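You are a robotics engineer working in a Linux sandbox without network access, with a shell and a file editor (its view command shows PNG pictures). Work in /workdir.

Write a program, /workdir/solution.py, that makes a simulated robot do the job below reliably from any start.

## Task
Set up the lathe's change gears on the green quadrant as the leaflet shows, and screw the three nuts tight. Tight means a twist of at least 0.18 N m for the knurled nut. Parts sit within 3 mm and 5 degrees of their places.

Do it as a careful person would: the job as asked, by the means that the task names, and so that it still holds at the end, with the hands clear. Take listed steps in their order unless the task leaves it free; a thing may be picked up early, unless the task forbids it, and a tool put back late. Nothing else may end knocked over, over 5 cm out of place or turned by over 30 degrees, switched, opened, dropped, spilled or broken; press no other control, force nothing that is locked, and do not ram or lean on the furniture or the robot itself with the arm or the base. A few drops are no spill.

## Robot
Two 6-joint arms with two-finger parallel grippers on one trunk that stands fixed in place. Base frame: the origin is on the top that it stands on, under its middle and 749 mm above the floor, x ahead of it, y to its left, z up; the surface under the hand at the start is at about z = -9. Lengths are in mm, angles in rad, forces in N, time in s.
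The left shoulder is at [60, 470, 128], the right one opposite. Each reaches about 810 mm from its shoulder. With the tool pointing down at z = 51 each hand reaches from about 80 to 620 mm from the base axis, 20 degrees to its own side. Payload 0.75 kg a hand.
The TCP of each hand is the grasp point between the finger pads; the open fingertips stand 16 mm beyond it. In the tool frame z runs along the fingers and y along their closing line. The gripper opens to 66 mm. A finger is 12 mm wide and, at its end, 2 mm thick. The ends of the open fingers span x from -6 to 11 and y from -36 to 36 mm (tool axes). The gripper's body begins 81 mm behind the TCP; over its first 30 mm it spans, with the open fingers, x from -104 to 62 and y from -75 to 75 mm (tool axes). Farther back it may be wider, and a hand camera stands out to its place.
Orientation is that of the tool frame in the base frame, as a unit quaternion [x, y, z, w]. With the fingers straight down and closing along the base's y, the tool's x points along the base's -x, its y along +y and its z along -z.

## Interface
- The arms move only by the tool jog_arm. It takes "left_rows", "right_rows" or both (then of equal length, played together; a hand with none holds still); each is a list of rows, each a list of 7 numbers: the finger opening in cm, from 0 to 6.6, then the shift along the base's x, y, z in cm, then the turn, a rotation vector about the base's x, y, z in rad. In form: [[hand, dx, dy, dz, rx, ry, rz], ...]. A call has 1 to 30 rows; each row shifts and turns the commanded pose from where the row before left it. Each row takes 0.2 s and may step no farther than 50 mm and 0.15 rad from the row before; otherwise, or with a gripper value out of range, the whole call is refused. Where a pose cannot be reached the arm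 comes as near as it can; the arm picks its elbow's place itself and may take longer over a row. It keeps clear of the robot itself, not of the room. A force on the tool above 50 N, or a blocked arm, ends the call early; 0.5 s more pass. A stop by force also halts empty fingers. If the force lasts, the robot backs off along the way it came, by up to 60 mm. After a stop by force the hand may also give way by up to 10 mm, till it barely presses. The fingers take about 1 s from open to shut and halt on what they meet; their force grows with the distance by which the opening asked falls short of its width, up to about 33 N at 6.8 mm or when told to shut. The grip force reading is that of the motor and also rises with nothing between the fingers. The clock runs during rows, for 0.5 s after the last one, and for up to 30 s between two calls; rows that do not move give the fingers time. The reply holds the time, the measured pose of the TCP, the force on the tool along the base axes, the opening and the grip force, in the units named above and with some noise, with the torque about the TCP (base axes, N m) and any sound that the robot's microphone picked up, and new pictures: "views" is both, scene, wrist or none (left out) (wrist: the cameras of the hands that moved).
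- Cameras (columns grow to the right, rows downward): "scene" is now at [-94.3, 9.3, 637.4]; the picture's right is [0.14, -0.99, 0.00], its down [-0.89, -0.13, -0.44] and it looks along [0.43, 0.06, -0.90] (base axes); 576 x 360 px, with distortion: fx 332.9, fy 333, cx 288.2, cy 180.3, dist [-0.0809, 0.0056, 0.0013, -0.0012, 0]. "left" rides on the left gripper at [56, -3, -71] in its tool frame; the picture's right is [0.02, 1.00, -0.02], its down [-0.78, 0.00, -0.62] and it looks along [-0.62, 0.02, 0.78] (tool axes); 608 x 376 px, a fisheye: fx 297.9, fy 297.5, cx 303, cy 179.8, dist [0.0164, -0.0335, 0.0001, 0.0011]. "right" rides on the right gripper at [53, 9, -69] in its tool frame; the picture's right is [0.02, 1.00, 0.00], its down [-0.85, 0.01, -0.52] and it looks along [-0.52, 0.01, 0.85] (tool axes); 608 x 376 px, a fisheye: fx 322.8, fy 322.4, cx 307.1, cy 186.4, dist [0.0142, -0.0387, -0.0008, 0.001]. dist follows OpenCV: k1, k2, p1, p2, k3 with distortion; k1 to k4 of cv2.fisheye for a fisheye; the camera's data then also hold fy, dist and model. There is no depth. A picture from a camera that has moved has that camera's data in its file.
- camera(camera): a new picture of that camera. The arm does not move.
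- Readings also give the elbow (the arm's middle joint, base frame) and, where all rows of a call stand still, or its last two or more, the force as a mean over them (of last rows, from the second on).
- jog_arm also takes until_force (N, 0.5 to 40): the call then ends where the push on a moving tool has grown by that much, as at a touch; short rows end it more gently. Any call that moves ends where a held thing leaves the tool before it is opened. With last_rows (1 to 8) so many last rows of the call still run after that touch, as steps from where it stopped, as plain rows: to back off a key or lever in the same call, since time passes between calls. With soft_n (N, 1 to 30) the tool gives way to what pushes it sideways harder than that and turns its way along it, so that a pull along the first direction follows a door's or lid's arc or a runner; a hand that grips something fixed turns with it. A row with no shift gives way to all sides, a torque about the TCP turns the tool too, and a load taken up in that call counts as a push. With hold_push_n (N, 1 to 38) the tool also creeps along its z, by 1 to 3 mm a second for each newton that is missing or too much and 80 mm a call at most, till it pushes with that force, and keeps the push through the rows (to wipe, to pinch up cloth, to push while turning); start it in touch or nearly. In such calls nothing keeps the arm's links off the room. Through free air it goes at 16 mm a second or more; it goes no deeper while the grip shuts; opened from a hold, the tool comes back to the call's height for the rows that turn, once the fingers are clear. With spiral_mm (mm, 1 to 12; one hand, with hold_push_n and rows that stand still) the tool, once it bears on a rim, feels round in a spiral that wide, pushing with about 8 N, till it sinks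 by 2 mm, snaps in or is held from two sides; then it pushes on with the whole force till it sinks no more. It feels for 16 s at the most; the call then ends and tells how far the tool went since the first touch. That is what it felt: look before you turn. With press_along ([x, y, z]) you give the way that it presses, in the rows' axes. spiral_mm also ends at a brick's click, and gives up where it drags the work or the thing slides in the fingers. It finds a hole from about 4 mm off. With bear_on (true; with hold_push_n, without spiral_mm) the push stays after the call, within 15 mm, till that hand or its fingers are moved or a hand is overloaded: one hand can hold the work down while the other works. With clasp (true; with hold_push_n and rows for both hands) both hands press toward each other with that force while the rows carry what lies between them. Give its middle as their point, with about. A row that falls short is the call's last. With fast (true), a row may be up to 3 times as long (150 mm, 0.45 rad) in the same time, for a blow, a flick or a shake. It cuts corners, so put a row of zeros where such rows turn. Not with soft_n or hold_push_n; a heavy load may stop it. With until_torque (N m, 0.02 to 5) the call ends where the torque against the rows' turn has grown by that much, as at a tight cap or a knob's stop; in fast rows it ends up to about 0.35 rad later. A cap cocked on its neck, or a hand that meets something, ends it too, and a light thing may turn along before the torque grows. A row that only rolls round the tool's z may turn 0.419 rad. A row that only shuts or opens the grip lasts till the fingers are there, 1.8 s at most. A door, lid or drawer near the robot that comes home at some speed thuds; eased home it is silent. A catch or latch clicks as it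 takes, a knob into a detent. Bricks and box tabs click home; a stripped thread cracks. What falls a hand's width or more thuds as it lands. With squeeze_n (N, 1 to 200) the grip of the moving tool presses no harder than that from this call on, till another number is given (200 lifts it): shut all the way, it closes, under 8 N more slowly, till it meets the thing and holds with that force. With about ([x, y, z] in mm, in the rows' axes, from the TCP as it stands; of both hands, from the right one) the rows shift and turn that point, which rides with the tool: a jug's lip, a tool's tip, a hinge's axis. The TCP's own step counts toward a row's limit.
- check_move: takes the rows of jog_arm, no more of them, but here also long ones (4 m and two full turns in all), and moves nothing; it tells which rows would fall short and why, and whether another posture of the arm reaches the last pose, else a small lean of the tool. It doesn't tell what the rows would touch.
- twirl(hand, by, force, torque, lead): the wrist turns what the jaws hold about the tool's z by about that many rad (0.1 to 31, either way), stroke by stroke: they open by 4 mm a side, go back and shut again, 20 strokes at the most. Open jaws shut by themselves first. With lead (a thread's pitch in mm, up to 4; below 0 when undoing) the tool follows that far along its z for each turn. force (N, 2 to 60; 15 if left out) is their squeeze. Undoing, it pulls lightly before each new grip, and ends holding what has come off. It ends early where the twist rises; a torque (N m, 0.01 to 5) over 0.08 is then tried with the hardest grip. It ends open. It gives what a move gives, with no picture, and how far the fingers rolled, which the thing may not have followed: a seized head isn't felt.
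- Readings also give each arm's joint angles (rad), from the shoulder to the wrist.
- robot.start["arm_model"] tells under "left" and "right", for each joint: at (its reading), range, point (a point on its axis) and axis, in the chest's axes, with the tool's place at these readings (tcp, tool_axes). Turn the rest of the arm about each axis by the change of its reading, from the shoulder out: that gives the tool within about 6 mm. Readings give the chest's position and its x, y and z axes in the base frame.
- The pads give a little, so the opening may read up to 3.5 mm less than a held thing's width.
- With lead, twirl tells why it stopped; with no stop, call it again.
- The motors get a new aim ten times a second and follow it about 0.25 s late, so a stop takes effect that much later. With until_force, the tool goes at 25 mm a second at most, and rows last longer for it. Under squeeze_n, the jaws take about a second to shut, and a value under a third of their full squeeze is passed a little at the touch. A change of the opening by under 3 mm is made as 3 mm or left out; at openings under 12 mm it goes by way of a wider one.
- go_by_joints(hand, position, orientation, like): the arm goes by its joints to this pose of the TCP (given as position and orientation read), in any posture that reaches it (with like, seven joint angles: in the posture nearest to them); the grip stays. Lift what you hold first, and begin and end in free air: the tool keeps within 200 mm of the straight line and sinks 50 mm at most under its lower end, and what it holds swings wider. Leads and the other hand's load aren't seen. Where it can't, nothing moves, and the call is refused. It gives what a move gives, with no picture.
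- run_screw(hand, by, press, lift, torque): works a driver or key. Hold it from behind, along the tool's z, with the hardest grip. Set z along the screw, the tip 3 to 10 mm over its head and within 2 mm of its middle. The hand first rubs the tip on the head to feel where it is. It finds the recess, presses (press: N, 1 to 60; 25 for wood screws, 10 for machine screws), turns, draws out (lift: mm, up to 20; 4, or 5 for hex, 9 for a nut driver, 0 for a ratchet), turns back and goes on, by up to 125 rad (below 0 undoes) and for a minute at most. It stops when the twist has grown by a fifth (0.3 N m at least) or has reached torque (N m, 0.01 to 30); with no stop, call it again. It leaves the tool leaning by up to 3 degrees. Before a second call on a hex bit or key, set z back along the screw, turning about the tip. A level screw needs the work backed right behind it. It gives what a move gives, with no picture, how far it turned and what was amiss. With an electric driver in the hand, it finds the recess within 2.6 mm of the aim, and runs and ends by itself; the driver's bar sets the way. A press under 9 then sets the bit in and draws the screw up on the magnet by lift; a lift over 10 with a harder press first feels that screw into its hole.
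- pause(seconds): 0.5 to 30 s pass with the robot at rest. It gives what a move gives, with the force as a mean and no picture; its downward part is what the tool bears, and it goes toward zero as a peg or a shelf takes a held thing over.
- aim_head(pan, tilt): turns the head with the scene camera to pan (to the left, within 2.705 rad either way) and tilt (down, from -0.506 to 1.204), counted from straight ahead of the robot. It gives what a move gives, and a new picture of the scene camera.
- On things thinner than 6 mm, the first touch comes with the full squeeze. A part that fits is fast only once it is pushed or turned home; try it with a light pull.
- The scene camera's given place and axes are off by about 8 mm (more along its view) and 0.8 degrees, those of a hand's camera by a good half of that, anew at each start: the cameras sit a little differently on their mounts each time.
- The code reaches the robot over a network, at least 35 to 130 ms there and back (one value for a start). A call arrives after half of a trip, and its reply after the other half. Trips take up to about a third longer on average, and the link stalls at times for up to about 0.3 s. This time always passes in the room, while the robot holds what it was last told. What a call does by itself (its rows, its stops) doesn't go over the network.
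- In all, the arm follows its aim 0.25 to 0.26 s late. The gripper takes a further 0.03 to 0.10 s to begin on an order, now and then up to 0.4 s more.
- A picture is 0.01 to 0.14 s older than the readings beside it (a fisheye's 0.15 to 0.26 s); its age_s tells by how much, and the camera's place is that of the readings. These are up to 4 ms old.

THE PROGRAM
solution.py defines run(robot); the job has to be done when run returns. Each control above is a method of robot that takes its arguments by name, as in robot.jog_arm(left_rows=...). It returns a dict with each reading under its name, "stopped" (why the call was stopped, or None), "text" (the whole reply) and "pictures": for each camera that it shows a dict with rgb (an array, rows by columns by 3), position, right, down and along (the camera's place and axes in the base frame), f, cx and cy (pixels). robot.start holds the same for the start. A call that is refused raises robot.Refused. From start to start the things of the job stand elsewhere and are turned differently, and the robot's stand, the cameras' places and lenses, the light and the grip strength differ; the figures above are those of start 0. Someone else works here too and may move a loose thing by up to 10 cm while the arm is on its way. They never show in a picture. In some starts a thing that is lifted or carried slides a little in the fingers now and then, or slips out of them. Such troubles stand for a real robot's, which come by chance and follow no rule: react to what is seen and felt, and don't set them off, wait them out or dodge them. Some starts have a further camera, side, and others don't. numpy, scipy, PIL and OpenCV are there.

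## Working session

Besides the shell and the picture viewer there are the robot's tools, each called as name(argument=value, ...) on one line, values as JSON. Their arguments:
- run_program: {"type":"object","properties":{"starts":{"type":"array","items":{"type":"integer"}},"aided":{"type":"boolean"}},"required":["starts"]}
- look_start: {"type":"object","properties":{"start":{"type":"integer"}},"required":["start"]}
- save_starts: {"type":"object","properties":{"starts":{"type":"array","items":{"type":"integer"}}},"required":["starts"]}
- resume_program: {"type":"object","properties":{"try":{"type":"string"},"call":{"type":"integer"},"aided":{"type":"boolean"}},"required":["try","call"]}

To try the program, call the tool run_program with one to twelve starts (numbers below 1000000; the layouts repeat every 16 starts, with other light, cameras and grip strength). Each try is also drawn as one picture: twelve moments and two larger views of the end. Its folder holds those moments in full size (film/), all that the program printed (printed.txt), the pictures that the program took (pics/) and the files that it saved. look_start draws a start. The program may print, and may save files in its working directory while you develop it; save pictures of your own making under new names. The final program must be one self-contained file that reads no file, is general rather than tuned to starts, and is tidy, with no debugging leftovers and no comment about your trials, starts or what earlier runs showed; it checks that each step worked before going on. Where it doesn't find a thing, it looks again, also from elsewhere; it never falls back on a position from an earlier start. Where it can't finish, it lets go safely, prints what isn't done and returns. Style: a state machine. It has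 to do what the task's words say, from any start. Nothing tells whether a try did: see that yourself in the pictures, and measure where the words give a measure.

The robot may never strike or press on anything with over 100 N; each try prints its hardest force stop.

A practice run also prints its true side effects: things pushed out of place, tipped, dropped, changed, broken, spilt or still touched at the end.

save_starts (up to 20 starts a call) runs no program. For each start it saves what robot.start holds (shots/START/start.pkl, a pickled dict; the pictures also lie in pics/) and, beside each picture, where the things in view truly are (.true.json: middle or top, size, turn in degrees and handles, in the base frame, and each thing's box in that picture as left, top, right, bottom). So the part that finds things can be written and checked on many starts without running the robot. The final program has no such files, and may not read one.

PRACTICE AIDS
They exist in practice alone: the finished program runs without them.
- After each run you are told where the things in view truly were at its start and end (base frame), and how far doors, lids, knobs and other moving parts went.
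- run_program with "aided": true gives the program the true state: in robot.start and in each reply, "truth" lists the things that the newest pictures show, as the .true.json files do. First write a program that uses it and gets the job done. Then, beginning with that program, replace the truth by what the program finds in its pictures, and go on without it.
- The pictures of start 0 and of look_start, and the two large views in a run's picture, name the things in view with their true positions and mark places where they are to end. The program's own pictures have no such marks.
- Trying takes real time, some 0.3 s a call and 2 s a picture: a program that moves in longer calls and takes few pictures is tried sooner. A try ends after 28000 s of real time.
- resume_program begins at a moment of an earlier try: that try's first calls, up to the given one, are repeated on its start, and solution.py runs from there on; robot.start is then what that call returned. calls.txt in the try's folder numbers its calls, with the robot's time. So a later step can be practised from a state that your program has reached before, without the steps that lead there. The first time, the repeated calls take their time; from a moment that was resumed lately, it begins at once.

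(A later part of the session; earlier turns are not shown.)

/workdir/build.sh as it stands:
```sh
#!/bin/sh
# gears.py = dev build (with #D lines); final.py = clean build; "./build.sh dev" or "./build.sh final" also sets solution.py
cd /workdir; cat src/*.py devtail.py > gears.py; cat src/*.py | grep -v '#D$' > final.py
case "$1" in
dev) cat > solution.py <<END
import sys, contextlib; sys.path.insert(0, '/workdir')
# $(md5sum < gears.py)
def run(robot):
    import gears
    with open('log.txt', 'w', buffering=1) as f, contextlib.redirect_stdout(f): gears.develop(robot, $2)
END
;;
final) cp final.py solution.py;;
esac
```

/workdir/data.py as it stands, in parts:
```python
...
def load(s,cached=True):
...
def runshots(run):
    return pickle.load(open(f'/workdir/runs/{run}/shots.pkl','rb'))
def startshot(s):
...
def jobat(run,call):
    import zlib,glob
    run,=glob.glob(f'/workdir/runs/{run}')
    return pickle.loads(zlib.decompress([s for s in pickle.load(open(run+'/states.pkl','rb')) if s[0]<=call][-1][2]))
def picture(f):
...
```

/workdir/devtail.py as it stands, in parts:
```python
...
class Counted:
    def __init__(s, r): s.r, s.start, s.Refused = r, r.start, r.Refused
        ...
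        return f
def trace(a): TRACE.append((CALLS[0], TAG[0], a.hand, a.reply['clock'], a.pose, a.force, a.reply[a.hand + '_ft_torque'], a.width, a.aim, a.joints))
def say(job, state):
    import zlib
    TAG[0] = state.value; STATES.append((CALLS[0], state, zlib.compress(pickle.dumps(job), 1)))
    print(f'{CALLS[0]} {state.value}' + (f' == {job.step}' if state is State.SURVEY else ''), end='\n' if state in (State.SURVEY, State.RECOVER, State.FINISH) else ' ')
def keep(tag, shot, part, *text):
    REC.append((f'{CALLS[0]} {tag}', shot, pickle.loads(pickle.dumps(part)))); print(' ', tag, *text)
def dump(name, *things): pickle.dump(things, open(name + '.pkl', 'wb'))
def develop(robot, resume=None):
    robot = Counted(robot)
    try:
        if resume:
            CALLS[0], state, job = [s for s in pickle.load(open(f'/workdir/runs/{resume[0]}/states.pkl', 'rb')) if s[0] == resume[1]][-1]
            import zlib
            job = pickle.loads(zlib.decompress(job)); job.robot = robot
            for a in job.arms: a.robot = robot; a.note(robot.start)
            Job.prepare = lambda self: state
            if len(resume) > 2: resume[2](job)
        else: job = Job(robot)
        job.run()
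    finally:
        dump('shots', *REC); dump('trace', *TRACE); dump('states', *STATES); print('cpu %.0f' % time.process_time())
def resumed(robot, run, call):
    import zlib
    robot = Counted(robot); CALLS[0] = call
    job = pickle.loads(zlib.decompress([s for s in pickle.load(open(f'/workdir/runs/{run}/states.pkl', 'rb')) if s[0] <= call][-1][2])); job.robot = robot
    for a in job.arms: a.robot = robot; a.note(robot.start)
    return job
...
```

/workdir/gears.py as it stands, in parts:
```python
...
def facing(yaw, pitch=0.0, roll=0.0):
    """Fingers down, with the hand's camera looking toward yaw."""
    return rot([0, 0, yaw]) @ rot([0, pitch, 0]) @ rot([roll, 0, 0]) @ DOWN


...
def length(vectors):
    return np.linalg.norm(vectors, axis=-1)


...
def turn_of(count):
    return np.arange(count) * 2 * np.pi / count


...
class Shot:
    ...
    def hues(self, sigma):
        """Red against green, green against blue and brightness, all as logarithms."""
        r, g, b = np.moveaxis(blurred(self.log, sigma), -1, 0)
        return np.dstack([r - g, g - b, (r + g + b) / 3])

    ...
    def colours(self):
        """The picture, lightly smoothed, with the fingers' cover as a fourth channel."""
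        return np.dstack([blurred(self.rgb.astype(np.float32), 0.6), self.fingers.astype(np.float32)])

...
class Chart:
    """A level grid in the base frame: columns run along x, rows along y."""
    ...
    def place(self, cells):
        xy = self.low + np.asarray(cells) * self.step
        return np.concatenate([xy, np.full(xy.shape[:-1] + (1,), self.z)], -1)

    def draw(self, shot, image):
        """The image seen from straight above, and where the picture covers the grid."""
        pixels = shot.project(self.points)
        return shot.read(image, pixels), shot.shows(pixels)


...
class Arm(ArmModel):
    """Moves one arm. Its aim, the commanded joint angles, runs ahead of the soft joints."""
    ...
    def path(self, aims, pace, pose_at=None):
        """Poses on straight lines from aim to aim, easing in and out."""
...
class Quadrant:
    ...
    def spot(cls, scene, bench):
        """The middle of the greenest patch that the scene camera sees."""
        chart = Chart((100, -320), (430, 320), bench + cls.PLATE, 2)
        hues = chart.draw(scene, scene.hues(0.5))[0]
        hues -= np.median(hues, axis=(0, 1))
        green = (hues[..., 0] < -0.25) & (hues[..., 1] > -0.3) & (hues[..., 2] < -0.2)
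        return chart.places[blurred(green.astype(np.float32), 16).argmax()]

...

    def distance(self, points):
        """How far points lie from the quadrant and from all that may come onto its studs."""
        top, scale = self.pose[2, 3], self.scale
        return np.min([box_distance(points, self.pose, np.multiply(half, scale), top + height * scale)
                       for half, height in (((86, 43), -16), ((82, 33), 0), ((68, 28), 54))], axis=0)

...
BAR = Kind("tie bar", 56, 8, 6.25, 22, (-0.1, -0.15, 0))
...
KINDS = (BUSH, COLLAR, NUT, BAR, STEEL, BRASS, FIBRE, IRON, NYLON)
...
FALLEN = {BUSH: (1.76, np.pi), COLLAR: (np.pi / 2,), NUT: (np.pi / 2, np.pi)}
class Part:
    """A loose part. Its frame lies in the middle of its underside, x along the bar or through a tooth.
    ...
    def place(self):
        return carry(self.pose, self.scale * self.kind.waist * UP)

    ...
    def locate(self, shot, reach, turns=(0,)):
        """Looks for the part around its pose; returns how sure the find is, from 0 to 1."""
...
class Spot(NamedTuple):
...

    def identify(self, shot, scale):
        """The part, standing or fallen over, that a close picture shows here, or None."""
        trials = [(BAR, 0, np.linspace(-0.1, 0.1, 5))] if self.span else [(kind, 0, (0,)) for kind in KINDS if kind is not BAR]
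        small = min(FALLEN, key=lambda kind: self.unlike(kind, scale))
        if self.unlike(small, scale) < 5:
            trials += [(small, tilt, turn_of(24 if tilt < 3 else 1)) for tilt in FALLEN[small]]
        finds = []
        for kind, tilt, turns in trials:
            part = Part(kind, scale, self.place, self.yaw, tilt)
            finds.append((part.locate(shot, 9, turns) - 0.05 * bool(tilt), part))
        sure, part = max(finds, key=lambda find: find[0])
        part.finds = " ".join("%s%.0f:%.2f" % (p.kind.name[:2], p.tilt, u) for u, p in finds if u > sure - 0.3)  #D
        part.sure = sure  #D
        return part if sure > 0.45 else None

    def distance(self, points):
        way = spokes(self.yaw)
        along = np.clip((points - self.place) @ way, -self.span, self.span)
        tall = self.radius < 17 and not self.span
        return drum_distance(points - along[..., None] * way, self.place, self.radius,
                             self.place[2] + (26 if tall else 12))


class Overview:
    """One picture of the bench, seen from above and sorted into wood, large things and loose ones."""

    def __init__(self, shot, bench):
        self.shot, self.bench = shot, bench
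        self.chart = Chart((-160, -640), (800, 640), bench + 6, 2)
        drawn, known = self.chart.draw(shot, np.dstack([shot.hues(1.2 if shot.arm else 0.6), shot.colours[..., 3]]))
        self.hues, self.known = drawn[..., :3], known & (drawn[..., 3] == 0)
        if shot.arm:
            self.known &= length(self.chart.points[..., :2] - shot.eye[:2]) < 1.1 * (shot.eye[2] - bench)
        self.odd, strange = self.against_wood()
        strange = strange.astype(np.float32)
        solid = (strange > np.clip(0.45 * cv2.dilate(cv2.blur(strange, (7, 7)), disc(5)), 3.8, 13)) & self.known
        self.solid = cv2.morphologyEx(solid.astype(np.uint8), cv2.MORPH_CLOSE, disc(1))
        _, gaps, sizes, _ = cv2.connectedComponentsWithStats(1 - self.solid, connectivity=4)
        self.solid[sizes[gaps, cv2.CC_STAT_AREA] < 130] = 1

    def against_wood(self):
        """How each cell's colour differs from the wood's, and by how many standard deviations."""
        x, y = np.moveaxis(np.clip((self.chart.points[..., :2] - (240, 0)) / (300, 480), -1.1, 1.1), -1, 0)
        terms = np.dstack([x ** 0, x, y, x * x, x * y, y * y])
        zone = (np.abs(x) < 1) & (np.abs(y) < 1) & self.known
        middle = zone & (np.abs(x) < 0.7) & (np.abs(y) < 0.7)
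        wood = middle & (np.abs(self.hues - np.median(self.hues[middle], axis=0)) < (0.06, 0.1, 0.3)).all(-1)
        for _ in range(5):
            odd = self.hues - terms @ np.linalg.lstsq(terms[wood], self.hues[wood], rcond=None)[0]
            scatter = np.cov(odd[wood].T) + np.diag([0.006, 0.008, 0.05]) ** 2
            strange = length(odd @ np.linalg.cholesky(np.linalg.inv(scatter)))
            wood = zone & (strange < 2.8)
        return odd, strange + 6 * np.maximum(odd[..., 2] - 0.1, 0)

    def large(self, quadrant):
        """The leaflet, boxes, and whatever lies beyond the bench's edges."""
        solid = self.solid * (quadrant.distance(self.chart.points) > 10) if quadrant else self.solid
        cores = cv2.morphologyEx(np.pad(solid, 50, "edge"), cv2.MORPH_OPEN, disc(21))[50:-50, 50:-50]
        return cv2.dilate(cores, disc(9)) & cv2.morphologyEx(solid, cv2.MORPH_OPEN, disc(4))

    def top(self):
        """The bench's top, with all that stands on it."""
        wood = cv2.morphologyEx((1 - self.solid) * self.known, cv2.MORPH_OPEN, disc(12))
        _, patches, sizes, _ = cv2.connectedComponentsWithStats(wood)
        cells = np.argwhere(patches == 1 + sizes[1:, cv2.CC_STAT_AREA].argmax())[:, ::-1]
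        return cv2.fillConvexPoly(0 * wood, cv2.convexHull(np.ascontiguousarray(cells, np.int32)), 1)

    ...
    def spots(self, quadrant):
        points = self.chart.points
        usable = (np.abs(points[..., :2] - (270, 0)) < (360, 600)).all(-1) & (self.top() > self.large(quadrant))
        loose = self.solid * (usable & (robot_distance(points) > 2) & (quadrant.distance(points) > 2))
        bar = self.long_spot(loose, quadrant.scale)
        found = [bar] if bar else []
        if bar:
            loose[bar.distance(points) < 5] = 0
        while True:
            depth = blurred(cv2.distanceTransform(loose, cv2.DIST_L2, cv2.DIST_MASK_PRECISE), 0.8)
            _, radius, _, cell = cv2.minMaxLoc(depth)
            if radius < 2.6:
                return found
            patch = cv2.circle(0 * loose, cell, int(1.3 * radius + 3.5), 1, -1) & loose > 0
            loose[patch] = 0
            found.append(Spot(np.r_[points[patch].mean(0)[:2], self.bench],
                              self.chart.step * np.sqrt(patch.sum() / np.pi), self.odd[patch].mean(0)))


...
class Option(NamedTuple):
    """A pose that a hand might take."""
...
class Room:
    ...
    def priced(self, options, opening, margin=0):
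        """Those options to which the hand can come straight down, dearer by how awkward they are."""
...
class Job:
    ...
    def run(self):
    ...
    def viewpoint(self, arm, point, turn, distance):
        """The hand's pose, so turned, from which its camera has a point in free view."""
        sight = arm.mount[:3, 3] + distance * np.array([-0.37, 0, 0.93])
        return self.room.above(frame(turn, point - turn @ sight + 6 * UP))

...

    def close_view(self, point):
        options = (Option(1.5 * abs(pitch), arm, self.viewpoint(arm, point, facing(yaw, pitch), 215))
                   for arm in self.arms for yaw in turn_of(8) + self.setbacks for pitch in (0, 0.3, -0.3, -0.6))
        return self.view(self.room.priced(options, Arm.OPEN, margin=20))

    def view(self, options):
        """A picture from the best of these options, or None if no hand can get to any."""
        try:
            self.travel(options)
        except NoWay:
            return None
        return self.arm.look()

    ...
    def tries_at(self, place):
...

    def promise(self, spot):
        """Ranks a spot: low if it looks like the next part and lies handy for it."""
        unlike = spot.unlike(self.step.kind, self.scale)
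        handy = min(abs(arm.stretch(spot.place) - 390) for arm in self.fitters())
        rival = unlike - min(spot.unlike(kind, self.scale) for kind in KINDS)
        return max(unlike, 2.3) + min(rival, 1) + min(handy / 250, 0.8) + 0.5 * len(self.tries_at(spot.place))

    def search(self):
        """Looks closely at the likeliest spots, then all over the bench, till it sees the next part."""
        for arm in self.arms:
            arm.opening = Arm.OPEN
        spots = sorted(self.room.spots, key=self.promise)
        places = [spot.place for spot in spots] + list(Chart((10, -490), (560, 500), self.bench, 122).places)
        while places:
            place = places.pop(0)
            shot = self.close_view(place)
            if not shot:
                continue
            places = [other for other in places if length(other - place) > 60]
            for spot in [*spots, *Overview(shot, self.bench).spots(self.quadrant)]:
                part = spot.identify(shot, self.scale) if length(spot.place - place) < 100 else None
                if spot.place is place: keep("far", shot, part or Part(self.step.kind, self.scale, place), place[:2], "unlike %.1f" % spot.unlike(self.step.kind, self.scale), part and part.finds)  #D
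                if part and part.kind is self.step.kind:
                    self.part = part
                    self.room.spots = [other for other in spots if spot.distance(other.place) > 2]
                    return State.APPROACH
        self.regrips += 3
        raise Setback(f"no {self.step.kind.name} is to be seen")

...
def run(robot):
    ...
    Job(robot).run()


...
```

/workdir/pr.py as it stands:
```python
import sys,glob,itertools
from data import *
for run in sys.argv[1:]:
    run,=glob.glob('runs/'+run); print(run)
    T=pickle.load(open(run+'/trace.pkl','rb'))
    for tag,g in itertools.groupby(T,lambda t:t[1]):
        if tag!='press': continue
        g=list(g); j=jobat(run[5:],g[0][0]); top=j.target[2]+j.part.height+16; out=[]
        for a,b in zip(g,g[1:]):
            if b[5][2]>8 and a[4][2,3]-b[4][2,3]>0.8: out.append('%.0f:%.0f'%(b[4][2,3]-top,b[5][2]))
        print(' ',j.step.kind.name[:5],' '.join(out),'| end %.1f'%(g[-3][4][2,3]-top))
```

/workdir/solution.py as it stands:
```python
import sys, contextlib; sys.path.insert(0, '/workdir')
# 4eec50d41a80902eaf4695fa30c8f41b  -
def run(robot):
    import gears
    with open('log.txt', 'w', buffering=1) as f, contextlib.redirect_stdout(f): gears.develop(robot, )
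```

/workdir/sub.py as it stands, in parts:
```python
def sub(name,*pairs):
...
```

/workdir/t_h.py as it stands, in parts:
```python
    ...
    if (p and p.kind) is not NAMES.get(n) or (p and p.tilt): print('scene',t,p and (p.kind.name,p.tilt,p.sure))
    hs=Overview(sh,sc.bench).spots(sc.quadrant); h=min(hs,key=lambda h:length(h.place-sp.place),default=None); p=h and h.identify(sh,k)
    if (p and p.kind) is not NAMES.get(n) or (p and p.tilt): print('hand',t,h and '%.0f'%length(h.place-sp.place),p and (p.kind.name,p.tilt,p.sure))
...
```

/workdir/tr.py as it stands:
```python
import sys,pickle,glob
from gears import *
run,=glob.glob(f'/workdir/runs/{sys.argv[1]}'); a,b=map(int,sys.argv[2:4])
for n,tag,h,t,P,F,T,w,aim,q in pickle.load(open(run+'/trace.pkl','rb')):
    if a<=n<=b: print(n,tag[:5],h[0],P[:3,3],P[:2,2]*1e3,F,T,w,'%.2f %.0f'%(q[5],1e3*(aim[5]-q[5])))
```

```bash
cd /workdir; export OMP_NUM_THREADS=1 OPENBLAS_NUM_THREADS=1; python3 - <<'E'
from sub import sub
sub('i_', ('    def identify(self','    def distance(self, points):\n        way'), '''    def identify(self, shot, scale):
        """The part, standing or fallen over, that a close and slanting picture shows here, or None."""
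        finds = []
        for kind in (kind for kind in KINDS if (kind is BAR) == bool(self.span)):
            unlike = self.unlike(kind, scale)
            for tilt in (0, *FALLEN.get(kind, ())) if unlike < 5 else (0,):
                turns = np.linspace(-0.1, 0.1, 5) if self.span else turn_of(24 if 0 < tilt < 3 else 1)
                part = Part(kind, scale, self.place, self.yaw, tilt)
                sure = part.locate(shot, 9, turns)
                part.sure = sure  #D
                finds.append((sure - 0.03 * np.clip(unlike - 3, 0, 6) - 0.06 * bool(tilt), part))
        sure, part = max(finds, key=lambda find: find[0])
        part.finds = " ".join("%s%.0f:%.2f" % (p.kind.name[:2], p.tilt, u) for u, p in finds if u > sure - 0.25)  #D
        return part if sure > 0.42 else None

''',
('    def __init__(self, shot, bench):','        strange = strange.astype'), '''    def __init__(self, shot, bench, around=None):
        self.bench, self.whole = bench, around is None
        corners = ((-160, -640), (800, 640)) if self.whole else (around[:2] - 150, around[:2] + 150)
        self.chart = Chart(*corners, bench + 6, 2)
        drawn, known = self.chart.draw(shot, np.dstack([shot.hues(1.2 if shot.arm else 0.6), shot.colours[..., 3]]))
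        self.hues, self.known = drawn[..., :3], known & (drawn[..., 3] == 0)
        self.odd, strange = self.against_wood((240, 0), (300, 480)) if self.whole else self.against_wood(around[:2], 150)
''',
('    def against_wood(self):','        for _ in range(5):'), '''    def against_wood(self, centre, half):
        """How each cell's colour differs from the wood's in that zone, and by how many standard deviations."""
        x, y = np.moveaxis(np.clip((self.chart.points[..., :2] - centre) / half, -1.1, 1.1), -1, 0)
        terms = np.dstack([x ** 0, x, y, x * x, x * y, y * y])
        zone = (np.abs(x) < 1) & (np.abs(y) < 1) & self.known
        middle = zone & (np.abs(x) < 0.7) & (np.abs(y) < 0.7)
        off = (np.abs(self.hues - np.median(self.hues[middle], axis=0)) / (0.06, 0.1, 0.3)).max(-1)
        wood = middle & (off <= max(np.percentile(off[middle], 20), 1))
''',
'''        usable = (np.abs(points[..., :2] - (270, 0)) < (360, 600)).all(-1) & (self.top() > self.large(quadrant))
''','''        usable = (np.abs(points[..., :2] - (270, 0)) < (360, 600)).all(-1) & (self.large(quadrant) == 0)
        usable &= self.top() > 0 if self.whole else True
''')
sub('k_', ('    def close_view(self','    def view(self'), '''    def close_view(self, point):
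        """A picture from aslant: seen from straight above, a part hides which way up it is."""
        liked = -0.25 * (self.setbacks % 2)
        options = (Option(2 * abs(pitch - liked), arm, self.viewpoint(arm, point, facing(yaw, pitch), 215))
                   for arm in self.arms for yaw in turn_of(8) + self.setbacks for pitch in (-0.05, -0.25, -0.5))
        return self.view(self.room.priced(options, Arm.OPEN, margin=20))

''',
'''        return max(unlike, 2.3) + min(rival, 1) + min(handy / 250, 0.8) + 0.5 * len(self.tries_at(spot.place))
''','''        remote = max(length(spot.place[:2] - (200, 0)) - 450, 0) / 60
        return max(unlike, 2.3) + min(rival, 1) + min(handy / 250, 0.8) + remote + 0.5 * len(self.tries_at(spot.place))
''',
"Overview(shot, self.bench).spots(self.quadrant)]","Overview(shot, self.bench, place).spots(self.quadrant)]")
sub('devtail.py',
"def trace(a): TRACE.append((","def add(name, thing):\n    with open(name + '.pks', 'ab') as f: pickle.dump(thing, f)\ndef stream(run, name):\n    import glob\n    run, = glob.glob(f'/workdir/runs/{run}')\n    if os.path.exists(f'{run}/{name}.pkl'): return pickle.load(open(f'{run}/{name}.pkl', 'rb'))\n    f, out = open(f'{run}/{name}.pks', 'rb'), []\n    try:\n        while True: out.append(pickle.load(f))\n    except EOFError: return out\ndef trace(a): add('trace', (",
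"STATES.append((","add('states', (",
"REC.append((f'{CALLS[0]} {tag}', shot, pickle.loads(pickle.dumps(part))))","add('shots', (f'{CALLS[0]} {tag}', shot, part))",
"pickle.load(open(f'/workdir/runs/{resume[0]}/states.pkl', 'rb'))","stream(resume[0], 'states')",
"pickle.load(open(f'/workdir/runs/{run}/states.pkl', 'rb'))","stream(run, 'states')",
"dump('shots', *REC); dump('trace', *TRACE); dump('states', *STATES); print('cpu %.0f' % time.process_time())","print('cpu %.0f' % time.process_time(), 'mem', __import__('resource').getrusage(0).ru_maxrss >> 10)")
sub('data.py',"pickle.load(open(f'/workdir/runs/{run}/shots.pkl','rb'))","stream(run,'shots')",
"    run,=glob.glob(f'/workdir/runs/{run}')\n","","pickle.load(open(run+'/states.pkl','rb'))","stream(run,'states')")
sub('tr.py',"pickle.load(open(run+'/trace.pkl','rb'))","stream(sys.argv[1],'trace')")
sub('pr.py',"pickle.load(open(run+'/trace.pkl','rb'))","stream(run[5:],'trace')")
sub('t_h.py',"Overview(sh,sc.bench)","Overview(sh,sc.bench,sp.place)")
E
./build.sh; python3 t_h.py; rm -rf runs/034*/cal.pkl
```

```text
scene 0 far nylon change gear ('nylon gear', 0, 0.6144914031028748)
hand 0 far nylon change gear 3 ('nylon gear', 0, 0.6186889410018921)
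scene 4 far nylon change gear ('nylon gear', 0, 0.6685082912445068)
hand 4 far nylon change gear 4 ('nylon gear', 0, 0.6629834175109863)
scene 5 far nylon change gear ('nylon gear', 0, 0.6795580387115479)
hand 5 far nylon change gear 1 ('nylon gear', 0, 0.6740331649780273)
scene 7 far nylon change gear ('nylon gear', 0, 0.6353591084480286)
hand 7 far nylon change gear 1 ('nylon gear', 0, 0.6353591084480286)
scene 10 far nylon change gear ('nylon gear', 0, 0.6187845468521118)
hand 10 far nylon change gear 2 ('nylon gear', 0, 0.6187845468521118)
73.32356834411621
```

```bash
cd /workdir; ./build.sh dev; (nohup sh -c 'while true; do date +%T; free -m | sed -n 2p; sleep 30; done' > /tmp/mem.log 2>&1 &) ; echo ok
```

```text
ok
```

run_program(starts=[4,5,9,11,15])

```text
start 4: the program ran to its end; ended at 3587 s after 2248 calls; force stops 0; side effects: none; picture: runs/035_start4/film.png
truly, at the start (base frame, mm): steel change gear middle [51.0, -264.0, 4.0], turned 158.0 degrees; iron change gear middle [76.0, 255.0, 4.0], turned 16.0 degrees; brass change gear middle [292.0, -16.0, 4.0], turned 148.0 degrees; fibre change gear middle [321.0, -157.0, 4.0], turned -149.0 degrees; gear bush middle [237.0, 165.0, 11.0], turned -133.0 degrees; gear bush middle [180.0, 264.0, 11.0], turned -85.0 degrees; gear bush middle [315.0, 95.0, 11.0], turned -68.0 degrees; spacer collar middle [232.0, -288.0, 4.0], turned -130.0 degrees; spacer collar middle [80.0, -95.0, 4.0], turned 160.0 degrees; tie bar middle [77.0, 68.0, 3.0], turned -89.0 degrees; knurled nut middle [316.0, 24.0, 6.0], turned 24.0 degrees; knurled nut middle [176.0, -174.0, 6.0], turned -128.0 degrees; knurled nut middle [163.0, 325.0, 6.0], turned 81.0 degrees; leaflet middle [529.0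, -113.0, 134.0], turned -89.0 degrees; nylon change gear middle [347.0, 274.0, 4.0], turned -138.0 degrees
truly, at the end (base frame, mm): steel change gear middle [203.0, -5.0, 37.0], turned 110.0 degrees; iron change gear middle [204.0, -45.0, 37.0], turned -3.0 degrees; brass change gear middle [204.0, -46.0, 47.0], turned 48.0 degrees; fibre change gear middle [206.0, -87.0, 47.0], turned -82.0 degrees; gear bush middle [203.0, -4.0, 40.0], turned -177.0 degrees; gear bush middle [206.0, -87.0, 40.0], turned -82.0 degrees; tie bar middle [204.0, -45.0, 57.0], turned -88.0 degrees; knurled nut middle [204.0, -46.0, 67.0], turned 5.0 degrees; knurled nut middle [203.0, -4.0, 67.0], turned -108.0 degrees; knurled nut middle [206.0, -87.0, 67.0], turned -126.0 degrees; nylon change gear middle [347.0, 274.0, 4.0], turned -138.0 degrees; tool box middle [534.0, 502.0, 22.0], turned -152.0 degrees; small carton middle [581.0, -639.0, 24.0], turned -102.0 degrees

start 5: the program ran to its end; ended at 3036 s after 1969 calls; force stops 0; side effects: none; picture: runs/035_start5/film.png
truly, at the start (base frame, mm): steel change gear middle [73.0, 93.0, 4.0], turned 178.0 degrees; iron change gear middle [407.0, 4.0, 4.0], turned -19.0 degrees; brass change gear middle [326.0, -7.0, 4.0], turned 77.0 degrees; fibre change gear middle [334.0, -200.0, 4.0], turned 176.0 degrees; gear bush middle [114.0, 216.0, 11.0], turned -130.0 degrees; gear bush middle [231.0, 200.0, 11.0], turned 27.0 degrees; gear bush middle [262.0, 350.0, 11.0], turned -23.0 degrees; spacer collar middle [301.0, 208.0, 4.0], turned -38.0 degrees; spacer collar middle [379.0, 265.0, 4.0], turned 61.0 degrees; tie bar middle [171.0, 63.0, 3.0], turned 133.0 degrees; knurled nut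 middle [232.0, -76.0, 6.0], turned 89.0 degrees; knurled nut middle [176.0, -171.0, 6.0], turned -166.0 degrees; knurled nut middle [100.0, -93.0, 6.0], turned -75.0 degrees; nylon change gear middle [459.0, 313.0, 5.0], turned -89.0 degrees; leaflet middle [608.0, 90.0, 133.0], turned -89.0 degrees
truly, at the end (base frame, mm): steel change gear middle [299.0, 141.0, 36.0], turned 71.0 degrees; iron change gear middle [298.0, 101.0, 36.0], turned -128.0 degrees; brass change gear middle [298.0, 101.0, 46.0], turned -122.0 degrees; fibre change gear middle [296.0, 62.0, 46.0], turned 149.0 degrees; gear bush middle [296.0, 62.0, 39.0], turned 62.0 degrees; spacer collar middle [299.0, 141.0, 46.0], turned -39.0 degrees; spacer collar middle [296.0, 62.0, 36.0], turned -14.0 degrees; tie bar middle [298.0, 101.0, 55.0], turned 87.0 degrees; knurled nut middle [298.0, 101.0, 65.0], turned -88.0 degrees; knurled nut middle [296.0, 62.0, 65.0], turned -27.0 degrees; knurled nut middle [299.0, 140.0, 65.0], turned 88.0 degrees; nylon change gear middle [459.0, 313.0, 5.0], turned -89.0 degrees; small carton middle [645.0, -499.0, 17.0], turned -93.0 degrees

start 9: the program ran to its end; ended at 3240 s after 2016 calls; force stops 0; side effects: none; picture: runs/035_start9/film.png
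truly, at the start (base frame, mm): steel change gear middle [248.0, -172.0, -2.0], turned 144.0 degrees; iron change gear middle [362.0, 221.0, -2.0], turned 176.0 degrees; brass change gear middle [178.0, 40.0, -2.0], turned -140.0 degrees; fibre change gear middle [98.0, -191.0, -2.0], turned 147.0 degrees; gear bush middle [506.0, 278.0, 6.0], turned 92.0 degrees; gear bush middle [210.0, 324.0, 6.0], turned 41.0 degrees; gear bush middle [352.0, 156.0, 6.0], turned -156.0 degrees; spacer collar middle [280.0, 312.0, -2.0], turned -35.0 degrees; spacer collar middle [361.0, 104.0, -2.0], turned 173.0 degrees; tie bar middle [413.0, -33.0, -3.0], turned 179.0 degrees; knurled nut middle [143.0, 108.0, 0.0], turned -170.0 degrees; knurled nut middle [75.0, 102.0, 0.0], turned -84.0 degrees; knurled nut middle [194.0, 214.0, 0.0], turned 170.0 degrees; nylon change gear middle [400.0, 315.0, -2.0], turned -129.0 degrees; leaflet middle [634.0, 125.0, 130.0], turned -98.0 degrees
truly, at the end (base frame, mm): steel change gear middle [291.0, 133.0, 33.0], turned 93.0 degrees; iron change gear middle [283.0, 91.0, 33.0], turned 68.0 degrees; brass change gear middle [283.0, 91.0, 43.0], turned 139.0 degrees; fibre change gear middle [275.0, 49.0, 43.0], turned 108.0 degrees; gear bush middle [275.0, 49.0, 36.0], turned -135.0 degrees; spacer collar middle [291.0, 133.0, 43.0], turned -117.0 degrees; spacer collar middle [275.0, 49.0, 33.0], turned -90.0 degrees; tie bar middle [283.0, 91.0, 53.0], turned -101.0 degrees; knurled nut middle [291.0, 133.0, 64.0], turned -30.0 degrees; knurled nut middle [283.0, 91.0, 64.0], turned 11.0 degrees; knurled nut middle [275.0, 49.0, 64.0], turned -73.0 degrees; nylon change gear middle [400.0, 315.0, -2.0], turned -129.0 degrees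; small carton middle [542.0, -490.0, 9.0], turned -127.0 degrees

start 11: the program ran to its end; ended at 2851 s after 1935 calls; force stops 1, the hardest at 50 N; side effects: none; picture: runs/035_start11/film.png
truly, at the start (base frame, mm): steel change gear middle [335.0, 92.0, -1.0], turned 159.0 degrees; iron change gear middle [381.0, 39.0, -1.0], turned 22.0 degrees; brass change gear middle [429.0, -119.0, -1.0], turned -141.0 degrees; fibre change gear middle [320.0, -154.0, -1.0], turned -68.0 degrees; gear bush middle [197.0, 50.0, 6.0], turned -3.0 degrees; gear bush middle [213.0, 143.0, 6.0], turned -12.0 degrees; gear bush middle [258.0, 93.0, 6.0], turned -151.0 degrees; spacer collar middle [193.0, -42.0, -1.0], turned 98.0 degrees; spacer collar middle [446.0, 57.0, -1.0], turned 106.0 degrees; tie bar middle [108.0, -57.0, -2.0], turned -97.0 degrees; knurled nut middle [398.0, -272.0, 1.0], turned 152.0 degrees; knurled nut middle [151.0, -190.0, 1.0], turned 71.0 degrees; knurled nut middle [266.0, -145.0, 1.0], turned 71.0 degrees; nylon change gear middle [345.0, 280.0, -1.0], turned -113.0 degrees; leaflet middle [596.0, 22.0, 136.0], turned -90.0 degrees
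truly, at the end (base frame, mm):

start 15: the program ran to its end; ended at 1304 s after 1070 calls; force stops 8, the hardest at 57 N; side effects: none; picture: runs/035_start15/film.png
truly, at the start (base frame, mm): steel change gear middle [420.0, -158.0, 2.0], turned -39.0 degrees; iron change gear middle [207.0, -307.0, 2.0], turned -20.0 degrees; brass change gear middle [182.0, -31.0, 2.0], turned 180.0 degrees; fibre change gear middle [305.0, -304.0, 2.0], turned 47.0 degrees; gear bush middle [203.0, 77.0, 10.0], turned 152.0 degrees; gear bush middle [299.0, 247.0, 10.0], turned -164.0 degrees; gear bush middle [276.0, 124.0, 10.0], turned 155.0 degrees; spacer collar middle [453.0, 72.0, 2.0], turned -87.0 degrees; spacer collar middle [456.0, -46.0, 2.0], turned 152.0 degrees; tie bar middle [207.0, -170.0, 1.0], turned 42.0 degrees; knurled nut middle [453.0, -96.0, 4.0], turned 13.0 degrees; knurled nut middle [353.0, -176.0, 4.0], turned 132.0 degrees; knurled nut middle [127.0, -68.0, 4.0], turned -136.0 degrees; nylon change gear middle [412.0, 208.0, 2.0], turned -86.0 degrees; leaflet middle [602.0, 117.0, 138.0], turned -82.0 degrees
truly, at the end (base frame, mm): steel change gear middle [302.0, -2.0, 39.0], turned 49.0 degrees; iron change gear middle [310.0, -47.0, 39.0], turned 52.0 degrees; brass change gear middle [182.0, -31.0, 2.0], turned 180.0 degrees; fibre change gear middle [305.0, -304.0, 2.0], turned 47.0 degrees; gear bush middle [310.0, -47.0, 42.0], turned -89.0 degrees; gear bush middle [316.0, -92.0, 42.0], turned -125.0 degrees; gear bush middle [302.0, -3.0, 42.0], turned 138.0 degrees; spacer collar middle [453.0, 72.0, 2.0], turned -87.0 degrees; spacer collar middle [456.0, -46.0, 2.0], turned 152.0 degrees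; tie bar middle [207.0, -170.0, 1.0], turned 42.0 degrees; knurled nut middle [453.0, -96.0, 4.0], turned 13.0 degrees; knurled nut middle [353.0, -176.0, 4.0], turned 132.0 degrees; knurled nut middle [127.0, -68.0, 4.0], turned -136.0 degrees; nylon change gear middle [412.0, 208.0, 2.0], turned -86.0 degrees; tool box middle [578.0, 549.0, 20.0], turned -63.0 degrees
```

```bash
cd /workdir; grep Mem /tmp/mem.log | awk '{if($3>m)m=$3}END{print m}'; for d in runs/035*; do echo "== $d"; cat $d/printed.txt | head -5; grep -E "Setback|put|wigg|stalled|Not done|HEARD|cpu|stroke.*\[0.*,|pressed" $d/log.txt | sed 's/(the readings.*//; s/; the commanded.*//' | cut -c1-200; done
```

```text
1430
== runs/035_start11
360 press   pressed -1.4 [-0.2  0.3] [ 2.  -5.9 41. ]
456 press   stalled 7.3
  stalled 5.9
  pressed -1.4 [-0.1 -1.4] [-1.   3.4 42. ]
551 press   pressed -1.4 [-0.2  0.3] [-0.3  2.7 41.9]
637 press   pressed -1.9 [-0.6  1.3] [-2.3 -5.3 42.5]
714 press   pressed -1.7 [-0.3  0.5] [-1.4 -4.7 37.9]
804 press   pressed -1.6 [0.1 0.7] [ 1.3 -1.2 39.1]
  wiggled -0.4 [-0.8 -0.2] [1.6 5.5 8.3]
933 thread Setback in thread: the right arm was stopped: stopped in row 2 (right hand): the force on the tool passed its limit at 50 N 
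942 screw   stroke [ 0.4 -2.7  0.1] [12.5 31.  -0.6] [0.12, 0.17, 0.16, 0.17, 0.14, 0.16]
  stroke [ 0.3 -2.8  0.3] [ 8.9 25.5  0.4] [0.12, 0.09, 0.09, 0.15, 0.16, 0.15]
  stroke [ 2.9 -0.2 -0.3] [-3.1  2.8 -3.9] [0.11, 0.07, 0.08, 0.12, 0.06, 0.09]
  stroke [ 1.2 -2.5  0.6] [11.2 30.3  1.8] [0.06, 0.05, 0.05, 0.08, 0.05, 0.07]
  stroke [-0.4  2.8  0.6] [2.3 3.3 0.3] [0.06, 0.11, 0.06, 0.1, 0.08, 0.12]
  stroke [ 0.3 -2.7  1.2] [11.2 29.  -5.9] [0.16, 0.13, 0.15, 0.2, 0.1, 0.18]
  stroke [ 1.2 -2.6  1.6] [ 7.9 23.3  0. ] [0.1, 0.14, 0.12, 0.17, 0.16, 0.13]
  stroke [ 2.3 -2.1  0.3] [ 2.8 13.9  4.1] [0.28, 0.31, 0.32, 0.37, 0.35, 0.34]
1271 press   pressed -1.7 [0.5 0.4] [ 0.3 -1.9  8.3]
  stroke [ 1.5 -2.5  1.7] [ 2.9 17.7 -0.8] [0.11, 0.08, 0.15, 0.09, 0.13, 0.15]
  stroke [ 0.5 -3.1  0.3] [10.1 27.4 -1.5] [0.13, 0.06, 0.15, 0.18, 0.2, 0.17]
  stroke [-0.6 -2.5  0.8] [ 8.5 22.9 -1. ] [0.14, 0.1, 0.11, 0.11, 0.1, 0.11]
  stroke [ 1.3 -1.   0.7] [-1.6  2.  -2.1] [0.26, 0.27, 0.25, 0.24, 0.35, 0.35]
1599 press   pressed -1.5 [0.2 0.7] [-1.2 -3.9  7.6]
  stroke [ 1.7 -1.9 -0.8] [-1.   4.6  1.5] [0.35, 0.37, 0.38, 0.42, 0.34, 0.36]
1910 press   pressed -1.2 [-0.1 -0. ] [-1.1 -1.2 10.1]
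cpu 63 mem 331
== runs/035_start15
245 set_down   put [132.6  28.2] 0.7 [-0.6  2.8  7. ]
  wiggled 16.6 [1.5 0.9] [-3.2 -5.5 14.7]
419 press   stalled 2.4
  stalled 2.4
  pressed 2.4 [ 1.1 -1.6] [-2.1  1.7 39.2]
  wiggled 24.0 [ 0.  -0.3] [ 0.7  1.4 15.3]
  wiggled 23.0 [0.3 0.1] [-0.6 -0.9 15.1]
  wiggled 17.5 [1.3 1.4] [-4.7 -8.1 13.8]
529 press   stalled 2.7
  stalled 2.7
  pressed 2.7 [-0.4  0.4] [-1.9 -2.2 40.1]
Setback in press: the steel gear is not home
569 press   stalled 2.8
  stalled 2.9
Setback in press: the right arm was stopped: stopped in row 23 (right hand): the force on the tool passed its limit at 57 N 
618 press   stalled 2.8
  stalled 2.8
Setback in press: the right arm was stopped: stopped in row 13 (right hand): the force on the tool passed its limit at 53 N 
670 press   stalled 3.1
Setback in press: the right arm was stopped: stopped in row 12 (right hand): the force on the tool passed its limit at 51 N 
703 press   stalled 2.9
  stalled 2.9
  pressed 2.9 [-0.1  0.5] [-3.2 -3.6 44. ]
Setback in press: the steel gear is not home
757 press   stalled 2.9
  stalled 2.9
Setback in press: the right arm was stopped: stopped in row 21 (right hand): the force on the tool passed its limit at 51 N 
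801 press   stalled 2.7
  stalled 2.7
  pressed 2.8 [-0.7  0.1] [-2.4 -2.2 44.3]
Setback in press: the steel gear is not home
842 press   stalled 2.7
  stalled 2.9
Setback in press: the right arm was stopped: stopped in row 12 (right hand): the force on the tool passed its limit at 54 N 
889 press   stalled 3.0
  stalled 2.8
Setback in press: the right arm was stopped: stopped in row 7 (right hand): the force on the tool passed its limit at 50 N 
938 press   stalled 2.9
  stalled 2.8
Setback in press: the right arm was stopped: stopped in row 6 (right hand): the force on the tool passed its limit at 50 N 
976 press   stalled 2.6
Setback in press: the right arm was stopped: stopped in row 1 (right hand): the force on the tool passed its limit at 52 N 
1020 press   stalled 2.7
  stalled 2.7
  pressed 2.7 [ 0.4 -0.8] [-0.6  4.  43.5]
Setback in press: the steel gear is not home
Not done: steel gear on the first stud
Not done: collar on the last stud
Not done: brass gear on the middle stud
Not done: fibre gear on the last stud
Not done: collar on the first stud
Not done: tie bar on the middle stud
Not done: nut on the first stud
Not done: nut on the middle stud
Not done: nut on the last stud
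cpu 37 mem 330
== runs/035_start4
243 set_down   put [145.4  87.8] 1.1 [-0.4 -0.8 10. ]
393 press   pressed -0.3 [-0.5 -0. ] [ 1.2 -2.6 36. ]
Setback in approach: the steel gear is no longer there
460 set_down   put [ 354.1 -233.3] 1.1 [-0.6 -0.2  7.2]
546 press   pressed -1.2 [ 0.3 -0.7] [ 2.3  5.4 43. ]
646 press   pressed -1.1 [ 0.4 -0.6] [ 2.6  4.4 39.4]
732 press   pressed -1.2 [ 0.7 -1. ] [ 0.5  4.1 36.9]
816 press   pressed -1.0 [ 0.1 -0.5] [-1.2 -3.4 40. ]
911 press   pressed -1.1 [ 0.8 -0.6] [-1.7 -2.3 38.2]
  stroke [-1.8  3.2  0.5] [ 0.7 -9.4  3.5] [0.15, 0.2, 0.13, 0.15, 0.11, 0.13]
  stroke [-0.4  5.2  0.4] [ -2.1 -12.9   3.1] [0.2, 0.22, 0.24]
  stroke [0.3 4.8 2.5] [ -3.6 -17.7   4.2] [0.13, 0.21, 0.27, 0.23, 0.43, 0.04]
1387 press   pressed -0.3 [-1.1 -0.1] [1.5 1.2 6.9]
  stroke [-1.3 -2.2 -0. ] [-1.3  7.6  3.5] [0.11, 0.15, 0.1, 0.12, 0.14, 0.09]
  stroke [-4.8  1.4  5.1] [ 4.6 -9.5  0.5] [0.26, 0.1]
  stroke [-3.  -1.1  0.3] [ 2.6  3.8 -0.3] [0.28, 0.23, 0.24, 0.19, 0.15, 0.1]
  stroke [-2.1 -0.6 -0.2] [ 2.3 -2.4  4.5] [0.33, 0.36, 0.34, 0.27, 0.23, 0.23]
1862 press   pressed 0.3 [-0.5 -0.2] [ 1.  -1.5  9.9]
1904 set_down   put [312.6   4.1] 0.7 [ 2.2 -1.5  7.8]
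  stroke [ 0.5 -0.5  0.1] [-0.2  3.2  0.4] [0.23, 0.29, 0.29, 0.29, 0.31, 0.32]
2223 press   pressed -0.1 [-0.3 -0.4] [-2.2 -2.4  7.2]
cpu 72 mem 330
== runs/035_start5
Setback in approach: the bush is no longer there
250 carry   HEARD 252 thud
Setback in carry: the left arm was stopped: stopped in row 6 (left hand): the held thing left the tool
Setback in grasp: the left arm was stopped: stopped in row 8 (left hand): the held thing left the tool
381 set_down   put [133.8 -15.7] 0.3 [0.1 1.6 6.2]
471 press   pressed -0.1 [-0.5 -0.3] [ 0.   2.6 42.5]
557 press   pressed 0.3 [-0.5 -0.2] [ 1.3  1.3 38.3]
642 press   pressed 0.0 [ 0.3 -0. ] [-0.1  0.  36.3]
698 set_down   put [384.7 224.8] 4.2 [ 3.2 -3.   9.2]
771 press   pressed -0.1 [-0.2 -0.3] [-2.8  4.5 38.7]
821 set_down   put [133.3 -13.4] 1.0 [-1.  -2.3  7.3]
901 press   pressed -0.3 [-0.7  0.6] [ 2.3 -2.4 38.4]
982 press   pressed 0.1 [0.2 0.6] [-3.4  0.9 38.3]
  stroke [-1.   0.1  0.9] [ 5.3 -5.9 -0.5] [0.43, 0.41, 0.51, 0.58, 0.57, 0.54]
1311 press   pressed 0.8 [-0.3  0.7] [ 0.4 -0.3  8.8]
1362 set_down   put [145.3 -15.7] -0.5 [0.2 2.6 8.4]
  stroke [-0.5  0.4  1. ] [ 5.8 -9.   0. ] [0.22, 0.21, 0.25, 0.31, 0.33, 0.28]
1628 press   pressed 0.8 [-0.4 -0.2] [-1.4 -0.1  8.2]
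1674 set_down   put [130.7 -15.4] 0.2 [0.3 0.6 5.7]
  stroke [0.1 0.3 1.2] [-1.1  0.2  0.7] [0.34, 0.49, 0.46, 0.53, 0.55, 0.54]
1949 press   pressed 0.8 [-0.2 -0.1] [-0.8  0.   9. ]
cpu 89 mem 331
== runs/035_start9
90 set_down   put [132.4 -26.7] -1.0 [ 0.9 -2.2  6.7]
401 press   pressed -0.5 [ 0.3 -0.3] [-0.8 -0.2 39. ]
454 set_down   put [131.6 -28.5] 0.8 [ 0.5 -0.4  9.1]
541 press   stalled 9.2
  pressed -0.4 [ 0.7 -0.3] [ 0.8  0.5 40.3]
634 press   pressed -0.8 [-0.  -0.1] [ 2.6 -2.7 39.3]
718 press   pressed -0.2 [-0.2  0.8] [ 0.6 -0.8 37.1]
768 set_down   put [146.5 -28.2] 1.4 [0.2 1.6 7. ]
854 press   pressed -0.6 [-0.3 -0.3] [-2.5  2.8 37.3]
944 press   pressed -0.3 [0.1 2. ] [ 2.6 -5.2 37.7]
990 set_down   put [146.  -73.3] -1.2 [-0.2 -1.1  9.3]
  stroke [ 0.8 -0.1  2.7] [0.3 0.  0.3] [0.21, 0.21, 0.22, 0.29, 0.35, 0.33]
1371 press   pressed 0.3 [0.2 0.9] [-0.9 -0.4 10.8]
  stroke [-1.2 -1.4  0.4] [1.2 0.2 2.7] [0.27, 0.31, 0.33, 0.28, 0.29, 0.29]
1677 press   pressed 0.3 [0.6 0.2] [ 0.6 -3.  10.7]
  stroke [-2.3 -2.   2.5] [-2.1  6.9  2.9] [0.2, 0.27, 0.24, 0.35, 0.41, 0.47]
1992 press   pressed 0.0 [-0.4  0.4] [ 0.4 -1.2  8.6]
cpu 72 mem 331
```

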